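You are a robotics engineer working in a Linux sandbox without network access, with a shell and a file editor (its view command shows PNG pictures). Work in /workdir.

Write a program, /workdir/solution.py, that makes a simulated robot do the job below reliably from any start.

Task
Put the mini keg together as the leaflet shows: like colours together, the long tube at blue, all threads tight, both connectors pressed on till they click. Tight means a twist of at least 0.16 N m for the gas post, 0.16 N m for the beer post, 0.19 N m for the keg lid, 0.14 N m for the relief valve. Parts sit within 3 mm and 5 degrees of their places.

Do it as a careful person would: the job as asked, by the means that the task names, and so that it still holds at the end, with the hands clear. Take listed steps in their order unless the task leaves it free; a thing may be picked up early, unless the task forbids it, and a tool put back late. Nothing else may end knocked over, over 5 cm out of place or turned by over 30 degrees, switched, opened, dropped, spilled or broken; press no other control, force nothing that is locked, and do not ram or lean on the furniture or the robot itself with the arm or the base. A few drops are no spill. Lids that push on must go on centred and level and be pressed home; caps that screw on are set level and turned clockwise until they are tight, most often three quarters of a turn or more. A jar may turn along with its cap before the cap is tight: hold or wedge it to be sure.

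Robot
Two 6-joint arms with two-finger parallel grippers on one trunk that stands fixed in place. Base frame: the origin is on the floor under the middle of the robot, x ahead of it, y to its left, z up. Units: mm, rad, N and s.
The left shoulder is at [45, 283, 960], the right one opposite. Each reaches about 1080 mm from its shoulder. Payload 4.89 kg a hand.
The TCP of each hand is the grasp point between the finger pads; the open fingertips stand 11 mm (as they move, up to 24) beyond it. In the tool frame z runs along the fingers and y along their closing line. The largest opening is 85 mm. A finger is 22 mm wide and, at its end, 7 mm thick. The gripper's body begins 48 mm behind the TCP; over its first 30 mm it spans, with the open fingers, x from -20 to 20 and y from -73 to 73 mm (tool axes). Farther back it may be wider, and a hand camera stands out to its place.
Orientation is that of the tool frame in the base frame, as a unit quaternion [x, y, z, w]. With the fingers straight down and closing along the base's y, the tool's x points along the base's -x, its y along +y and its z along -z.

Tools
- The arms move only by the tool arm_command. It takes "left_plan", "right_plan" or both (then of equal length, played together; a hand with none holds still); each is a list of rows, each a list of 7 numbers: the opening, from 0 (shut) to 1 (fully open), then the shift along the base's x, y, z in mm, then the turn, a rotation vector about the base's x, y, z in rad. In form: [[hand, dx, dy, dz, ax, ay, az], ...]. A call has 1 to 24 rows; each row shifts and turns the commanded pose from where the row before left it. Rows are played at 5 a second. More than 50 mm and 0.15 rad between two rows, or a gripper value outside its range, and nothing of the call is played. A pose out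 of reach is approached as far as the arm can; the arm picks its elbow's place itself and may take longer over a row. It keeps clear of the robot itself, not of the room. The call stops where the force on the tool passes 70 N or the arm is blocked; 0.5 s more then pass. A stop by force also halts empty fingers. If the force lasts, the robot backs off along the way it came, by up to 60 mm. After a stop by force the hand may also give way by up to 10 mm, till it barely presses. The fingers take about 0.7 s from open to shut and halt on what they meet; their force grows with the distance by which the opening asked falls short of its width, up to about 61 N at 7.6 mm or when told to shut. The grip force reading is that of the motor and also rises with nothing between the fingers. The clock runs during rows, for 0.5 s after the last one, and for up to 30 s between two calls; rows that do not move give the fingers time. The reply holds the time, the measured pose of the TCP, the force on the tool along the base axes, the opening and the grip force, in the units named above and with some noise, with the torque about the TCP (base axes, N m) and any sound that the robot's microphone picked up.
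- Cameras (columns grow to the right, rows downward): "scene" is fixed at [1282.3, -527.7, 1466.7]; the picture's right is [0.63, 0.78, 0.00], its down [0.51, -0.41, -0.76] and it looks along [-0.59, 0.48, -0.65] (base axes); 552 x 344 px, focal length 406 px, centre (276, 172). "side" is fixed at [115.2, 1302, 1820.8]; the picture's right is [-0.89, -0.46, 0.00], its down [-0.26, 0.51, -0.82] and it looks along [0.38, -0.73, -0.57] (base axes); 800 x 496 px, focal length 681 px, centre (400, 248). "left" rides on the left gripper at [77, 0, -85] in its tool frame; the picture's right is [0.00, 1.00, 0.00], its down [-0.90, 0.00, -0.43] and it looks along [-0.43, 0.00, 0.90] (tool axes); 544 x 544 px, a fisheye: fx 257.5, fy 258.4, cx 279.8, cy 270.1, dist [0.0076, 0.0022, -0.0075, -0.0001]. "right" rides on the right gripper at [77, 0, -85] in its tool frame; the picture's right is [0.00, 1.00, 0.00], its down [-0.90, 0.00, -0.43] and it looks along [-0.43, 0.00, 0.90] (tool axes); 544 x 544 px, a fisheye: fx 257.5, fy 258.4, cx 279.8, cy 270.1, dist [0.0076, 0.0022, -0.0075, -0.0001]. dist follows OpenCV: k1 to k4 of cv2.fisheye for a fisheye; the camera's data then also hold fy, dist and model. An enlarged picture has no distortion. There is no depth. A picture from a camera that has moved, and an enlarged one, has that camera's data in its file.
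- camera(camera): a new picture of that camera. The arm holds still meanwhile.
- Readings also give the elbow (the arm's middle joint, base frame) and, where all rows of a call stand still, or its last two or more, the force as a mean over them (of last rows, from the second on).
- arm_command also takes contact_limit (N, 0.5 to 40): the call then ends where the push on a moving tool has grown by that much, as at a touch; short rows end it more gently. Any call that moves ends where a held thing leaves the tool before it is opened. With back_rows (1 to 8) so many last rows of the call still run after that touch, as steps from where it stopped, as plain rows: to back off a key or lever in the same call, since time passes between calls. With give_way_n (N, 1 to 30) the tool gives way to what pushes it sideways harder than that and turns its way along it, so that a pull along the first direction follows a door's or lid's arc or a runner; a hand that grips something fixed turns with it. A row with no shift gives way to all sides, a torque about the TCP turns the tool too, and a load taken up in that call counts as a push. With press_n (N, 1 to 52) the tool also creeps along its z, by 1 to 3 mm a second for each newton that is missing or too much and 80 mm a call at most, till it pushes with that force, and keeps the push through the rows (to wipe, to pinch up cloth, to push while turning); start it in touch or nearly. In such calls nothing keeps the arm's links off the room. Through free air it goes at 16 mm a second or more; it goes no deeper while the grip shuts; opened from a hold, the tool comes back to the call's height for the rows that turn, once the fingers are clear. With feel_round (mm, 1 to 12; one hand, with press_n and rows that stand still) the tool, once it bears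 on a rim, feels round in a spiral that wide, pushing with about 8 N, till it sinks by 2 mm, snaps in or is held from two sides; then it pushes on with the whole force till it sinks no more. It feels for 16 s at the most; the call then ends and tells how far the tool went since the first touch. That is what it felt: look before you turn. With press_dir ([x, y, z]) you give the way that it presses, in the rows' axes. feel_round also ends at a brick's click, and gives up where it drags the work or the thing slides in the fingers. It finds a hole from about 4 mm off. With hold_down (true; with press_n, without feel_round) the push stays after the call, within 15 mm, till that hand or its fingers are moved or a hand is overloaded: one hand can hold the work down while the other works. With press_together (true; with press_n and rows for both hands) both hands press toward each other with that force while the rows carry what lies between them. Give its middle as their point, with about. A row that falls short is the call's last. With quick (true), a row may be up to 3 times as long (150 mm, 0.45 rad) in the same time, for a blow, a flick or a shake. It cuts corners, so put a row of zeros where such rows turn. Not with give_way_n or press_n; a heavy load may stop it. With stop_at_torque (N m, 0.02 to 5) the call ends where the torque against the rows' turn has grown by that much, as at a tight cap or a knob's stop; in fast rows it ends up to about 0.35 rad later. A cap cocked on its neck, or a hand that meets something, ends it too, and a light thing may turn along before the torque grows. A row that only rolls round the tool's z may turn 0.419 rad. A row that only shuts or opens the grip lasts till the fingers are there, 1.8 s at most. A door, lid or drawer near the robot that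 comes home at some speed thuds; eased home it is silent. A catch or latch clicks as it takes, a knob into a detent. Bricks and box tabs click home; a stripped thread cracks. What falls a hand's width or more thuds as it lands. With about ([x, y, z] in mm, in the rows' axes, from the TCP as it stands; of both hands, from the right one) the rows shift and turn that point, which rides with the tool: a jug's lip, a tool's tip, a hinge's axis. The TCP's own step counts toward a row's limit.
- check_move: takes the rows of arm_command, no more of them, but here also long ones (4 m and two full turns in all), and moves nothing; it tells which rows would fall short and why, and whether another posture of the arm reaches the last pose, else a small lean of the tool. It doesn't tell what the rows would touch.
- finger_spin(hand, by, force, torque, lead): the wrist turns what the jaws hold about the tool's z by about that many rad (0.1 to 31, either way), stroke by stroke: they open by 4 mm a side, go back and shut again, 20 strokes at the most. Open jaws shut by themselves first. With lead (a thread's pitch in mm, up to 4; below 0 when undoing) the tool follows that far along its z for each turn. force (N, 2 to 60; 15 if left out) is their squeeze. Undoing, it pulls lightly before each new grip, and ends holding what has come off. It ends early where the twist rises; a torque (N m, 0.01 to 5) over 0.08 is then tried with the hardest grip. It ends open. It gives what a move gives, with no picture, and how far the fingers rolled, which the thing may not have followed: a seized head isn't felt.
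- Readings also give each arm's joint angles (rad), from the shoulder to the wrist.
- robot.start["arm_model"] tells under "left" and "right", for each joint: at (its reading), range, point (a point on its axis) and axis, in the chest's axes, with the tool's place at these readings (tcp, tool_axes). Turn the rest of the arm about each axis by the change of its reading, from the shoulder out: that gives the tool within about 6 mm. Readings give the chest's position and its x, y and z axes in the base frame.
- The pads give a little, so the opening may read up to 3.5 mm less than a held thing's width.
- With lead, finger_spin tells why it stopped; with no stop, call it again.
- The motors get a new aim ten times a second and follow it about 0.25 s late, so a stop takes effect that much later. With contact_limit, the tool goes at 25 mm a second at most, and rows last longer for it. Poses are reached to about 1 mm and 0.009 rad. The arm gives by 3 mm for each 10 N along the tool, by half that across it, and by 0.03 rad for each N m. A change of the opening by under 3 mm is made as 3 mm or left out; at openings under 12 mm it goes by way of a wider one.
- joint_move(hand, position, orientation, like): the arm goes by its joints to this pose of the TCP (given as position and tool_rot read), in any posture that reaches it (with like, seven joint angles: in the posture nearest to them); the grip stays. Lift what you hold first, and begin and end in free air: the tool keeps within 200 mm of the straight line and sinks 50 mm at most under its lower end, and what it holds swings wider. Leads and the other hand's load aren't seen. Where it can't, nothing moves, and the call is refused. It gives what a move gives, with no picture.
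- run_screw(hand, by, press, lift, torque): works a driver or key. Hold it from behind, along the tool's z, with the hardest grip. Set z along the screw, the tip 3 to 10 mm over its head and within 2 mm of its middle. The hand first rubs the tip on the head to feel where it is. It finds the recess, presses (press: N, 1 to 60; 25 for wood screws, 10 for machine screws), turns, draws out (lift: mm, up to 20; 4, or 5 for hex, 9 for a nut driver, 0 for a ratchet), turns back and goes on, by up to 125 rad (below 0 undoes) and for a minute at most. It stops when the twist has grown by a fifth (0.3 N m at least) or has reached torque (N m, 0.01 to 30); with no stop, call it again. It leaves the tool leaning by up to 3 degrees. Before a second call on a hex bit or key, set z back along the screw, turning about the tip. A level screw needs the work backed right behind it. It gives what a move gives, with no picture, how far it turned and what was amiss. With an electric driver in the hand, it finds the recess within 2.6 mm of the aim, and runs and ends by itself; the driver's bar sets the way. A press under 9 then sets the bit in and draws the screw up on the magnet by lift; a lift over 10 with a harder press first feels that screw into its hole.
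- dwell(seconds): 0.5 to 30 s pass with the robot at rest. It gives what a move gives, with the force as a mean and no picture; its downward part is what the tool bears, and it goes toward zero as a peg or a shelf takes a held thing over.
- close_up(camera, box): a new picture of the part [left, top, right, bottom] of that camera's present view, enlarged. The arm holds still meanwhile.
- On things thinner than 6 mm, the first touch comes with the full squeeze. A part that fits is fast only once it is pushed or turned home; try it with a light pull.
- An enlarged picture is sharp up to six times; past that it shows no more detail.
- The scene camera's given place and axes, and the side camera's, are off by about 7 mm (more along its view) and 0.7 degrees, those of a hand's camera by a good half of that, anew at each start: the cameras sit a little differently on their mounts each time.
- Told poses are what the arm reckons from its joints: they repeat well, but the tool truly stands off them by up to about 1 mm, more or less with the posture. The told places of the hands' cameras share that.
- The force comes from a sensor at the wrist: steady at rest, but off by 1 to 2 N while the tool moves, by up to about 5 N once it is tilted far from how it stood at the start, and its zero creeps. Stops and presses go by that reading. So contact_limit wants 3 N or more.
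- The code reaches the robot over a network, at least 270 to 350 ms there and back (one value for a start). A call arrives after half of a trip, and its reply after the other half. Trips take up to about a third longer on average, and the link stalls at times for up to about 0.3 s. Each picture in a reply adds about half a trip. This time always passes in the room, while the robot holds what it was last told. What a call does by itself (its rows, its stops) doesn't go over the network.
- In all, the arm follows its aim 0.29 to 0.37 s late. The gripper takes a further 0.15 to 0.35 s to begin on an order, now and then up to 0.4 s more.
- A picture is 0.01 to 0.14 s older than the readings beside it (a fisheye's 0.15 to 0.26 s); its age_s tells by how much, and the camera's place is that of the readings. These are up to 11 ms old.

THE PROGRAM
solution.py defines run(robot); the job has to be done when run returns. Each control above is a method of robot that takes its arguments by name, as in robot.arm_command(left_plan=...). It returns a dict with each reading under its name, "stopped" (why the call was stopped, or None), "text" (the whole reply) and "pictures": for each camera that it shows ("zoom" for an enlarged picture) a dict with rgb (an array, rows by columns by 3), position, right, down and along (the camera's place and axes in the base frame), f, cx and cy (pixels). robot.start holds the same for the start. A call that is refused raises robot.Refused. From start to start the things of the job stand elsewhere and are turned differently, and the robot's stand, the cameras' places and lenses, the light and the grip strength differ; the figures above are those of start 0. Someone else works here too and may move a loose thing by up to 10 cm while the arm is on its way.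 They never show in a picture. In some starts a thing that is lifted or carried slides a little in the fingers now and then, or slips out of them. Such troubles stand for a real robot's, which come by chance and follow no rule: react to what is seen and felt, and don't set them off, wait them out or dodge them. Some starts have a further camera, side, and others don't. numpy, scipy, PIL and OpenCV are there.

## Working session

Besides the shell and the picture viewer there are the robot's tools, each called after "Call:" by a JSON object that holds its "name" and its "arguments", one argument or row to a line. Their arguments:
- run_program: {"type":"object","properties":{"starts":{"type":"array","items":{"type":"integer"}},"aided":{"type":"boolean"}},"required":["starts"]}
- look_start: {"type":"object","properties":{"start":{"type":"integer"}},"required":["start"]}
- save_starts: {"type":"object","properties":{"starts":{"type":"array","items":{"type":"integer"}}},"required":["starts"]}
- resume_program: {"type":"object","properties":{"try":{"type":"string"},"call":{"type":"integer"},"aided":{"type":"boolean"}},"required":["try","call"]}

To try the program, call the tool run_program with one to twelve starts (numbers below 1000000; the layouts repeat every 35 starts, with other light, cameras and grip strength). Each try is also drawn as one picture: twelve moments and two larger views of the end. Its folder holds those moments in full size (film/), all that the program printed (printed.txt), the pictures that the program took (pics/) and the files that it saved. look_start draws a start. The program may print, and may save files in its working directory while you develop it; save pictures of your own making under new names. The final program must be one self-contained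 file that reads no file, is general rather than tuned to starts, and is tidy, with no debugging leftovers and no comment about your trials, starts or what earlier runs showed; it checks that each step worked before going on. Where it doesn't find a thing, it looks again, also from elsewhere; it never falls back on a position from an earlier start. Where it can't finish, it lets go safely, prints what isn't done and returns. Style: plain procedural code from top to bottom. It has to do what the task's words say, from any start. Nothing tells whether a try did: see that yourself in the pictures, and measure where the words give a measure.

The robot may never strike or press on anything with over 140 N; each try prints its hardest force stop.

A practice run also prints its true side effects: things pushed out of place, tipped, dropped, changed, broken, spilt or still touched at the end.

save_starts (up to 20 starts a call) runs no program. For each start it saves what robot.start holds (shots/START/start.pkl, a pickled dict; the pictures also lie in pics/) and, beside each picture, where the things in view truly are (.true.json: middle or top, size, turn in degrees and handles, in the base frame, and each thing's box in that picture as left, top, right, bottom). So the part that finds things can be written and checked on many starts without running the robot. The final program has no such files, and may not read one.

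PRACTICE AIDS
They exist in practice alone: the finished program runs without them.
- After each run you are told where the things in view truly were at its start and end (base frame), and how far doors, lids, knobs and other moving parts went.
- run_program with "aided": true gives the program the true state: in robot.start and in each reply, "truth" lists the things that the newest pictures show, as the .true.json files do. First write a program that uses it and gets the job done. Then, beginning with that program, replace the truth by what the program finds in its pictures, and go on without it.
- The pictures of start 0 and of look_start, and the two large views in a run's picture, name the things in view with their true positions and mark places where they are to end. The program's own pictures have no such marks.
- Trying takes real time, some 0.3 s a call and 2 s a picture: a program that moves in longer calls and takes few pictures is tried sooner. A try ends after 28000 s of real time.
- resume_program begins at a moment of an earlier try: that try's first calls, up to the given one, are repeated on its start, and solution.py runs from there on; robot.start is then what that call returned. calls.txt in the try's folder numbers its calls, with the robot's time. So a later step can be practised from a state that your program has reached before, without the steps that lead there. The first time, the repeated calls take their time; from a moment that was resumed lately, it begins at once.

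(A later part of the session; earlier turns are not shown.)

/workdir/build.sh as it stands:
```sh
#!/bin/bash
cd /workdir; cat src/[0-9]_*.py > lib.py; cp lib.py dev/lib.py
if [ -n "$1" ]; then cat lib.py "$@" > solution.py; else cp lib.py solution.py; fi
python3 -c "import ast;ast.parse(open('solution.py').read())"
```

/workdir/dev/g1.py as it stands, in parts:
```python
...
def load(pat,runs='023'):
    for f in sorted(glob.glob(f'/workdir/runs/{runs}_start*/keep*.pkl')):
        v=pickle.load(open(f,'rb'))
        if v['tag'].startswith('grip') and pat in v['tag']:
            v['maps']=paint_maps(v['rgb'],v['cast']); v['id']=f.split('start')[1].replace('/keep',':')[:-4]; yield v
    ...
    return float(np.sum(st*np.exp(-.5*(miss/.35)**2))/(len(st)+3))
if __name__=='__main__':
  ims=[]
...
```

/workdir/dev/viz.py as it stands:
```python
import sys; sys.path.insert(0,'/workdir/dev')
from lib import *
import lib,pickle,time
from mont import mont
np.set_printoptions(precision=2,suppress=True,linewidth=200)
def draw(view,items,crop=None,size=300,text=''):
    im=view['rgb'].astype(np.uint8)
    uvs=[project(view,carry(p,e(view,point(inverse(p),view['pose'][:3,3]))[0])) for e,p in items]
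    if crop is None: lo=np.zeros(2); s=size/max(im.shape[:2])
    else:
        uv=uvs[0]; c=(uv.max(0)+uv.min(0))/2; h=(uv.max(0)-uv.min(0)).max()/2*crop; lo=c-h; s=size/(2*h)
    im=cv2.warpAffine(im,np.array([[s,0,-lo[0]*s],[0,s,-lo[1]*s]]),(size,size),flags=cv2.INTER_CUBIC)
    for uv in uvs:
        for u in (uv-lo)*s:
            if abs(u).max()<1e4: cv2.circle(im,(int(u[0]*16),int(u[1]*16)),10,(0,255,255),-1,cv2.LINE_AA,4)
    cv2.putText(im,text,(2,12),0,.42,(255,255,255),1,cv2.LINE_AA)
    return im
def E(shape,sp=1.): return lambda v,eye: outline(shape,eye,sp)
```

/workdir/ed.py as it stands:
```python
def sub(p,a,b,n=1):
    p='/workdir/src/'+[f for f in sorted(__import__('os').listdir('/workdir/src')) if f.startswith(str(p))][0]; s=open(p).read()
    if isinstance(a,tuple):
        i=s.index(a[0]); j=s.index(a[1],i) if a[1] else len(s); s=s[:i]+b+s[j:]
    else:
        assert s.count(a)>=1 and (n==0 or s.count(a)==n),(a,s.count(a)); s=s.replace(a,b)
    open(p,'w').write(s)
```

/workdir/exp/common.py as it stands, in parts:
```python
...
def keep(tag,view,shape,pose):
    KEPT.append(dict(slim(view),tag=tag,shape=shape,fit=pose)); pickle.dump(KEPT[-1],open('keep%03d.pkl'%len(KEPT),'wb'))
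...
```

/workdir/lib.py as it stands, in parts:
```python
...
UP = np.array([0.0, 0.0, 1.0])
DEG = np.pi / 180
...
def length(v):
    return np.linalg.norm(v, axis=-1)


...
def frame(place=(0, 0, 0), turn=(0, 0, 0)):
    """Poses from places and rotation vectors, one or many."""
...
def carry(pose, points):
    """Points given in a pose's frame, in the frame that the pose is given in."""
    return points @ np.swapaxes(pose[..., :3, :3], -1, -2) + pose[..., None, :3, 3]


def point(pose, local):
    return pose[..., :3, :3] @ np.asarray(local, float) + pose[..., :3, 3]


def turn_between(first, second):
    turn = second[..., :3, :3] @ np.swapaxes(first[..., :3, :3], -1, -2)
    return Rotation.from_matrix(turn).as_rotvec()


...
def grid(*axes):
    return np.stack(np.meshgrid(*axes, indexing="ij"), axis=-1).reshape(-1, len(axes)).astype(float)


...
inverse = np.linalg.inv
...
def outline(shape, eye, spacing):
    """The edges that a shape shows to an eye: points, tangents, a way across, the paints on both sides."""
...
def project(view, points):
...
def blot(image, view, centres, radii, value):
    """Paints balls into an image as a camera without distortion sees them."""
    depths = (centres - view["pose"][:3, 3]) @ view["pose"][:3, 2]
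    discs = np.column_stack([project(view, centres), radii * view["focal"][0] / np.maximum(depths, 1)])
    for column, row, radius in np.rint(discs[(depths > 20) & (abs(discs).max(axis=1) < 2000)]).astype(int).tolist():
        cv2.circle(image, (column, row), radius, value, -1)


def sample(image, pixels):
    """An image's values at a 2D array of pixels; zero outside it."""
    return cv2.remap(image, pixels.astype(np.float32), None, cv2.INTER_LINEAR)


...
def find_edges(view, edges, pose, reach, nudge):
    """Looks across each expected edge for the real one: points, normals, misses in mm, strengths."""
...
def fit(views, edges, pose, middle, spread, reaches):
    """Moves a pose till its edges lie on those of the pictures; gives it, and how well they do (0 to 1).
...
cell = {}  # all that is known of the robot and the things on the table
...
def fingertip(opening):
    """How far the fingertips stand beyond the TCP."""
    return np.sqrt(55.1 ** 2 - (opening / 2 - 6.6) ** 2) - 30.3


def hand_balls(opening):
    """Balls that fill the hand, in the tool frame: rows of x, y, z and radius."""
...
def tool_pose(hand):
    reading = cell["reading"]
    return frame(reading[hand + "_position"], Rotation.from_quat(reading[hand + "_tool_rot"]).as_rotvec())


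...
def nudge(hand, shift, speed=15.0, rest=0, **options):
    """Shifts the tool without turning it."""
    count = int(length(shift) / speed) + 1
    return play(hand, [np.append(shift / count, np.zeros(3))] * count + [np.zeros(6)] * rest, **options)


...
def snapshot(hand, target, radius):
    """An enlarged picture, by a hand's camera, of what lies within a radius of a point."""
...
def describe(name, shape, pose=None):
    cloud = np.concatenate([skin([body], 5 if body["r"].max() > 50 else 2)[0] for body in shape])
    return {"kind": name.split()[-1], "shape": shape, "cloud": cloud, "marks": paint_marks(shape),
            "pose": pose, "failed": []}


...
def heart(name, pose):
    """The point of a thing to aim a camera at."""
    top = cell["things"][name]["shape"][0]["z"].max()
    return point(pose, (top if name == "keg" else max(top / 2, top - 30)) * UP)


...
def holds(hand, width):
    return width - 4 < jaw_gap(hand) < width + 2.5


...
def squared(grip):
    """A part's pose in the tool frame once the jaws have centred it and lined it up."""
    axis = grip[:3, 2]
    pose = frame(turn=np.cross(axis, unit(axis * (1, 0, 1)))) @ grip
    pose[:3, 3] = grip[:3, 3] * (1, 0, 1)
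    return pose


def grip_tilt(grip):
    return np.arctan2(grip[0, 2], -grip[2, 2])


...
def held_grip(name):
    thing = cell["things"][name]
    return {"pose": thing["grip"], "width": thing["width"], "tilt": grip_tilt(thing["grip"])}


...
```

View /workdir/pics/m.png

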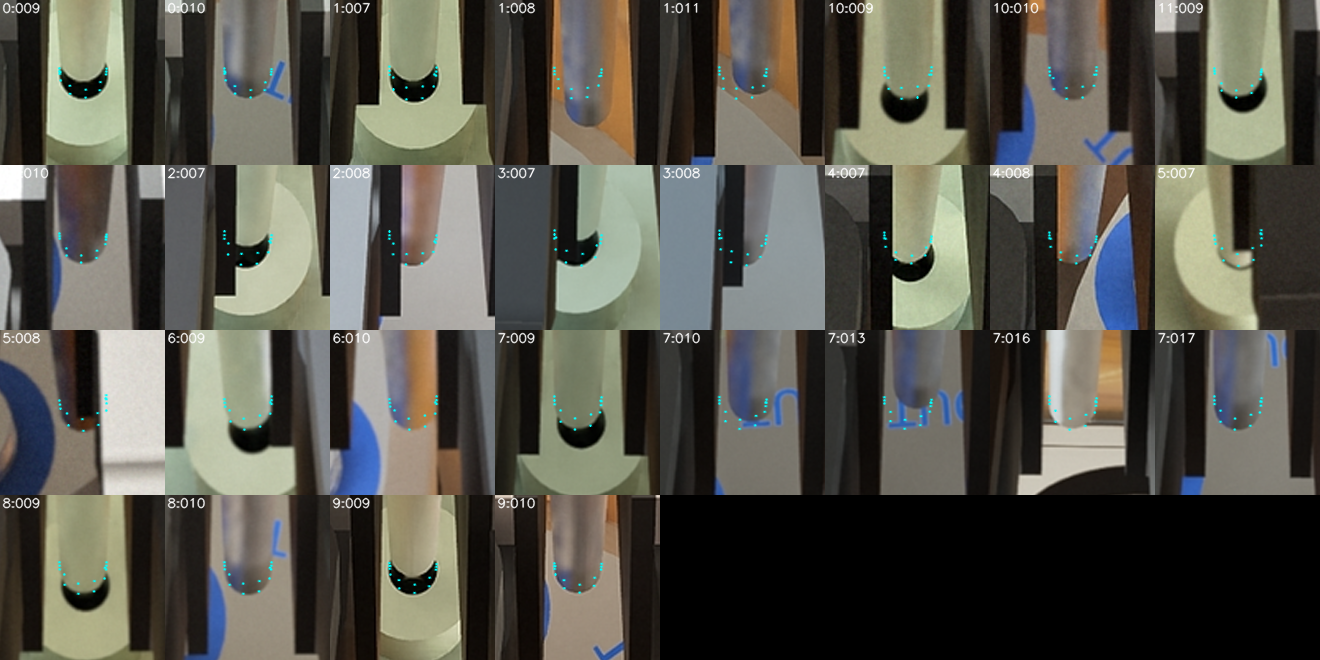

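```bash
cd /workdir && python3 - <<'EOF'
from ed import sub
sub(2,'''    strength = (gate * change / (change + 0.12))[:, 1:-1] * peaks
''','''    free = sample(view["free"], lines)
    strength = (gate * change / (change + 0.12))[:, 1:-1] * peaks * free[:, 3:-3]
''')
sub(2,'''    seen = sample(view["free"], lines[:, 12:13])[:, 0] > 0
''','''    seen = free[:, 12] > 0
''')
sub(3,'''    view["beside fingers"] = view["free"].copy()
''','''    pad = grid((-11.2, 11.2), (-0.35, 7), (0, -38)) + (0, view["opening"] / 2, fingertip(view["opening"]))
    for corners in (pad, pad * (1, -1, 1)):
        cv2.fillConvexPoly(view["free"], cv2.convexHull(np.rint(project(view, carry(tool, corners))).astype(np.int32)), 0)
    view["beside fingers"] = view["free"].copy()
''')
sub(6,('def measure_grip(','def held_grip('),'''def grip_view(hand, name):
    """A picture of a held part, with the camera's pose in the tool frame."""
    view = snapshot(hand, heart(name, tool_pose(hand) @ cell["things"][name]["grip"]), 40)
    return dict(view, pose=inverse(view["tool"]) @ view["pose"], free=view["beside fingers"])


def fit_in_jaws(views, thing, grip, pinch, freedom):
    """Fits a held part, which can only slide and swing between the pads; gives the match and its pose."""
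    def edges(_, eye):
        points, tangents, across, paints = outline(thing["shape"], point(inverse(grip), eye), 0.7)
        return carry(grip, points), tangents @ grip[:3, :3].T, across @ grip[:3, :3].T, paints

    skew = 0.4 / max(length(grip[:3, 3] - pinch), 25)
    spread = np.array([freedom, 0.4, freedom, skew, 0.05 * freedom, skew])
    moved, match = fit(views, edges, np.eye(4), pinch, spread, (2.5, 1.2, 0.6))
    return match, moved @ grip


def find_tip(views, shape, grip):
    """Swings a held tube about its flange till its far end lies where the pictures show it."""
    top = shape[0]["z"].max()
    flange = point(grip, top * UP)
    misses = grid(np.arange(-0.2 * top, 0.2 * top, 0.5), (-0.8, -0.4, 0, 0.4, 0.8))
    poses = frame(flange, misses @ [(0, 1, 0), np.cross(grip[:3, 2], (0, 1, 0))] / top) @ frame(-flange) @ grip
    scores = -0.04 * np.minimum(abs(misses) / (3, 1), 1).sum(axis=1)
    for view in views:
        columns = outline(shape, point(inverse(grip), view["pose"][:3, 3]), 0.6)
        end = [column[columns[0][:, 2] < 2.1] for column in columns]
        for index, pose in enumerate(poses):
            _, _, miss, strength = find_edges(view, lambda *_: end, pose, 1, 0)
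            scores[index] += np.sum(strength * np.exp(-0.5 * (miss / 0.35) ** 2)) / (len(miss) + 3) / len(views)
    print("  tip", misses[scores.argmax()], scores.max().round(2), scores[abs(misses[:, 0] - misses[scores.argmax(), 0]) > 2.5].max().round(2))  # DEBUG
    return poses[scores.argmax()]


def measure_grip(name, views):
    """Sees how a part sits in the jaws; tells whether it is there."""
    thing = cell["things"][name]
    known = squared(thing["grip"])
    pinch = point(known, point(inverse(known), (0, 0, fingertip(thing["width"]) - 5)) * UP)
    match, grip = fit_in_jaws(views, thing, known, pinch, 0.7)
    first = match  # DEBUG
    swings = np.arange(-3, 4) * 4 / max(length(known[:3, 3] - pinch), 22)
    slips = grid((-4, 0, 4), [0], (-4, 0, 4), [0], swings, [0])
    others = [fit_in_jaws(views[-1:], thing, trial, pinch, 1.5)
              for trial in frame(pinch + slips[:, :3], slips[:, 3:]) @ frame(-pinch) @ known]
    slipped = max(others, key=lambda found: found[0] - 0.004 * length(found[1][:3, 3] - grip[:3, 3]))
    slipped = fit_in_jaws(views, thing, slipped[1], pinch, 0.7)
    if slipped[0] > 1.2 * match:
        match, grip = slipped
    if thing["kind"] == "tube" and len(views) > 1:
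        grip = find_tip(views, thing["shape"], grip)
    print("  in hand", name, round(first, 2), round(slipped[0], 2), grip[:3, 3] - known[:3, 3], turn_between(known, grip) / DEG, (turn_between(known, slipped[1])[1] / DEG).round(1))  # DEBUG
    [keep("grip " + name, dict(view, known=known), thing["shape"], grip) for view in views]  # DEBUG
    if match > 0.12:
        thing["grip"] = grip
    return match > 0.12


''')
sub(6,'''    nudge(hand, 50 * UP, speed=10, rest=2)
    return holds(hand, grip["width"]) and measure_grip(hand, name)''','''    nudge(hand, 50 * UP, speed=10, rest=2)
    return holds(hand, grip["width"]) and measure_grip(name, [grip_view(hand, name)])''')
EOF
./build.sh exp/common.py; cat > dev/g2.py <<'EOF'
from g1 import *
import io,contextlib
lib.keep=lambda *a:None
def remask(v):
    v['free']=np.ones_like(v['free']); b=hand_balls(v['opening']); b=b[b[:,2]>-80]; blot(v['free'],v,b[:,:3],b[:,3]+.5,0)
    pad = grid((-11.2, 11.2), (-0.35, 7), (0, -38)) + (0, v["opening"] / 2, fingertip(v["opening"]))
    for c in (pad, pad * (1, -1, 1)): cv2.fillConvexPoly(v["free"], cv2.convexHull(np.rint(project(v, c)).astype(np.int32)), 0)
def one(v):
    n=v['tag'][5:]; remask(v); cell['things']={n:dict(describe(n,v['shape']),grip=v['fit'],width=v['opening'])}
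    o=io.StringIO(); t=time.time()
    with contextlib.redirect_stdout(o): measure_grip(n,[v,v] if 'tube' in n else [v])
    return f"{v['id']} {grip_tilt(v['fit'])/DEG:.0f} y{v['fit'][1,3]:.1f} {time.time()-t:.0f}s "+' '.join(o.getvalue().replace('in hand '+n,'|').split())
if __name__=='__main__':
    import multiprocessing as mp; cv2.setNumThreads(1)
    L=list(load(sys.argv[1])); ids={v['id'] for v in L}
    second=[v for v in L if v['id'][:-3]+'%03d'%(int(v['id'][-3:])+1) not in ids]
    for o in mp.Pool(2).imap(one,second): print(o)
EOF
export OMP_NUM_THREADS=1 OPENBLAS_NUM_THREADS=1; cd dev; python3 g2.py tube
```

```text
0:004 55 y-0.1 1s tip [-0.1 0.8] 0.33 0.2 | 0.4 0.4 [-0.32 -1. 0.49] [ 0.95 -0.02 1.38] -0.0
0:010 55 y-0.1 1s tip [-0.2 0. ] 0.36 0.13 | 0.5 0.5 [-0.33 -0.07 0.04] [ 0.06 -0.11 0.08] -0.0
1:002 56 y0.6 1s tip [-0.1 0.4] 0.36 0.15 | 0.43 0.42 [-0.18 0.09 0.09] [ 0.34 -0.15 0.49] -0.0
1:008 60 y-1.8 1s tip [-0.2 0. ] 0.31 0.2 | 0.52 0.52 [ 1.2 -0.06 2.5 ] [0.05 1.08 0.08] 1.1
1:011 60 y-2.0 1s tip [-0.2 0. ] 0.31 0.21 | 0.52 0.52 [0.19 0.13 0.7 ] [-0.01 0.24 -0.01] 0.3
10:004 55 y-0.3 1s tip [-0.1 0. ] 0.37 0.13 | 0.51 0.51 [-0.22 -0.31 0.15] [ 0.41 -0.18 0.58] -0.1
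10:010 62 y0.8 1s tip [-0.2 0. ] 0.31 0.11 | 0.46 0.46 [-0.37 0.71 0.08] [-0.12 -0.13 -0.22] -0.1
11:004 55 y-0.3 1s tip [-0.1 0. ] 0.39 0.16 | 0.56 0.57 [-0.18 -0.31 0.09] [ 0.06 -0.16 0.09] -0.0
11:010 55 y-1.2 1s tip [-0.2 0. ] 0.37 0.1 | 0.51 0.5 [-0.39 -1.08 0.12] [ 0.19 -0.12 0.27] -0.1
2:002 80 y-0.4 1s tip [-0.1 0. ] 0.35 0.07 | 0.45 0.45 [-0.2 -0.43 0.18] [ 0.1 -0.19 0.57] -0.1
2:008 62 y-1.0 1s tip [15.3 0. ] 0.07 0.06 | 0.54 0.54 [ 8.03 -0.65 13.98] [0.07 6.47 0.11] 0.5
3:002 56 y-0.7 1s tip [-0.1 -0.4] 0.32 0.13 | 0.47 0.46 [-0.25 -0.23 0.33] [-0.18 -0.09 -0.26] 0.0
3:008 62 y-0.9 1s tip [23.3 -0.8] 0.03 0.02 | 0.56 0.55 [13.1 0.28 20.84] [-0.09 9.95 -0.19] 0.7
4:002 55 y0.2 1s tip [-0.1 -0.4] 0.29 0.13 | 0.42 0.42 [-0.3 0.53 0.27] [-0.4 -0.19 -0.57] -0.1
4:008 55 y0.3 1s tip [-0.2 0. ] 0.29 0.11 | 0.58 0.58 [-0.65 0.07 -1.01] [ 0.01 -0.48 0.02] -0.4
5:002 31 y0.0 1s tip [-0.1 0. ] -0.0 -0.04 | 0.32 0.32 [-0.13 0.04 0.03] [ 0.19 -0.13 0.11] -0.4
5:008 63 y-0.1 1s tip [-0.2 0. ] -0.0 -0.04 | 0.46 0.46 [-0.2 0.07 0.24] [-0.04 -0.03 -0.09] 0.1
6:004 55 y-0.3 1s tip [-0.1 0. ] 0.34 0.13 | 0.42 0.42 [-0.33 0.29 0.32] [-0.58 -0.16 -0.83] -0.1
6:010 61 y0.3 1s tip [-0.2 0. ] 0.3 0.07 | 0.47 0.46 [-0.32 0.14 0.1 ] [-0.09 -0.11 -0.17] -0.1
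7:004 28 y0.1 1s tip [-6.1 0.8] 0.17 0.17 | 0.3 0.35 [-5.1 -0.8 -3.24] [ 0.68 -8.05 0.33] -9.2
7:010 63 y-1.6 1s tip [-0.2 0. ] 0.3 0.07 | 0.36 0.47 [ 5.13 -0.03 10.9 ] [0.01 4.72 0.02] 4.8
7:013 62 y-1.6 1s tip [8.3 0.4] 0.25 0.12 | 0.39 0.46 [ 6.57 -0.19 11.13] [0.05 5.27 0.09] 5.3
7:017 62 y-0.7 1s tip [-0.2 0.4] 0.3 0.06 | 0.45 0.45 [-0.37 -0.79 0.14] [ 0.17 -0.11 0.32] -0.1
8:004 55 y-0.0 1s tip [-0.1 0. ] 0.38 0.14 | 0.4 0.4 [-0.2 0.02 0.11] [-0.14 -0.18 -0.19] -0.1
8:010 62 y-0.0 1s tip [-0.2 0. ] 0.33 0.11 | 0.46 0.46 [-0.56 -0.03 0.21] [ 0.02 -0.16 0.04] -0.1
9:004 55 y-0.6 1s tip [-0.1 0. ] 0.4 0.16 | 0.5 0.5 [-0.2 -0.54 0.11] [ 0.47 -0.18 0.69] -0.1
9:010 55 y0.3 1s tip [-0.2 0. ] 0.36 0.1 | 0.53 0.53 [-0.2 0.32 -0.07] [-0.05 -0.09 -0.07] -0.0
```

```bash
cd /workdir && wc -l src/*.py exp/common.py && cat build.sh ed.py
```

```text
  261 src/1_base.py
  150 src/2_fit.py
  345 src/3_robot.py
  384 src/4_find.py
  155 src/5_plan.py
  216 src/6_handle.py
  127 src/7_seat.py
  101 src/8_fasten.py
  151 src/9_run.py
   60 exp/common.py
 1950 total
#!/bin/bash
cd /workdir; cat src/[0-9]_*.py > lib.py; cp lib.py dev/lib.py
if [ -n "$1" ]; then cat lib.py "$@" > solution.py; else cp lib.py solution.py; fi
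python3 -c "import ast;ast.parse(open('solution.py').read())"
def sub(p,a,b,n=1):
    p='/workdir/src/'+[f for f in sorted(__import__('os').listdir('/workdir/src')) if f.startswith(str(p))][0]; s=open(p).read()
    if isinstance(a,tuple):
        i=s.index(a[0]); j=s.index(a[1],i) if a[1] else len(s); s=s[:i]+b+s[j:]
    else:
        assert s.count(a)>=1 and (n==0 or s.count(a)==n),(a,s.count(a)); s=s.replace(a,b)
    open(p,'w').write(s)
```

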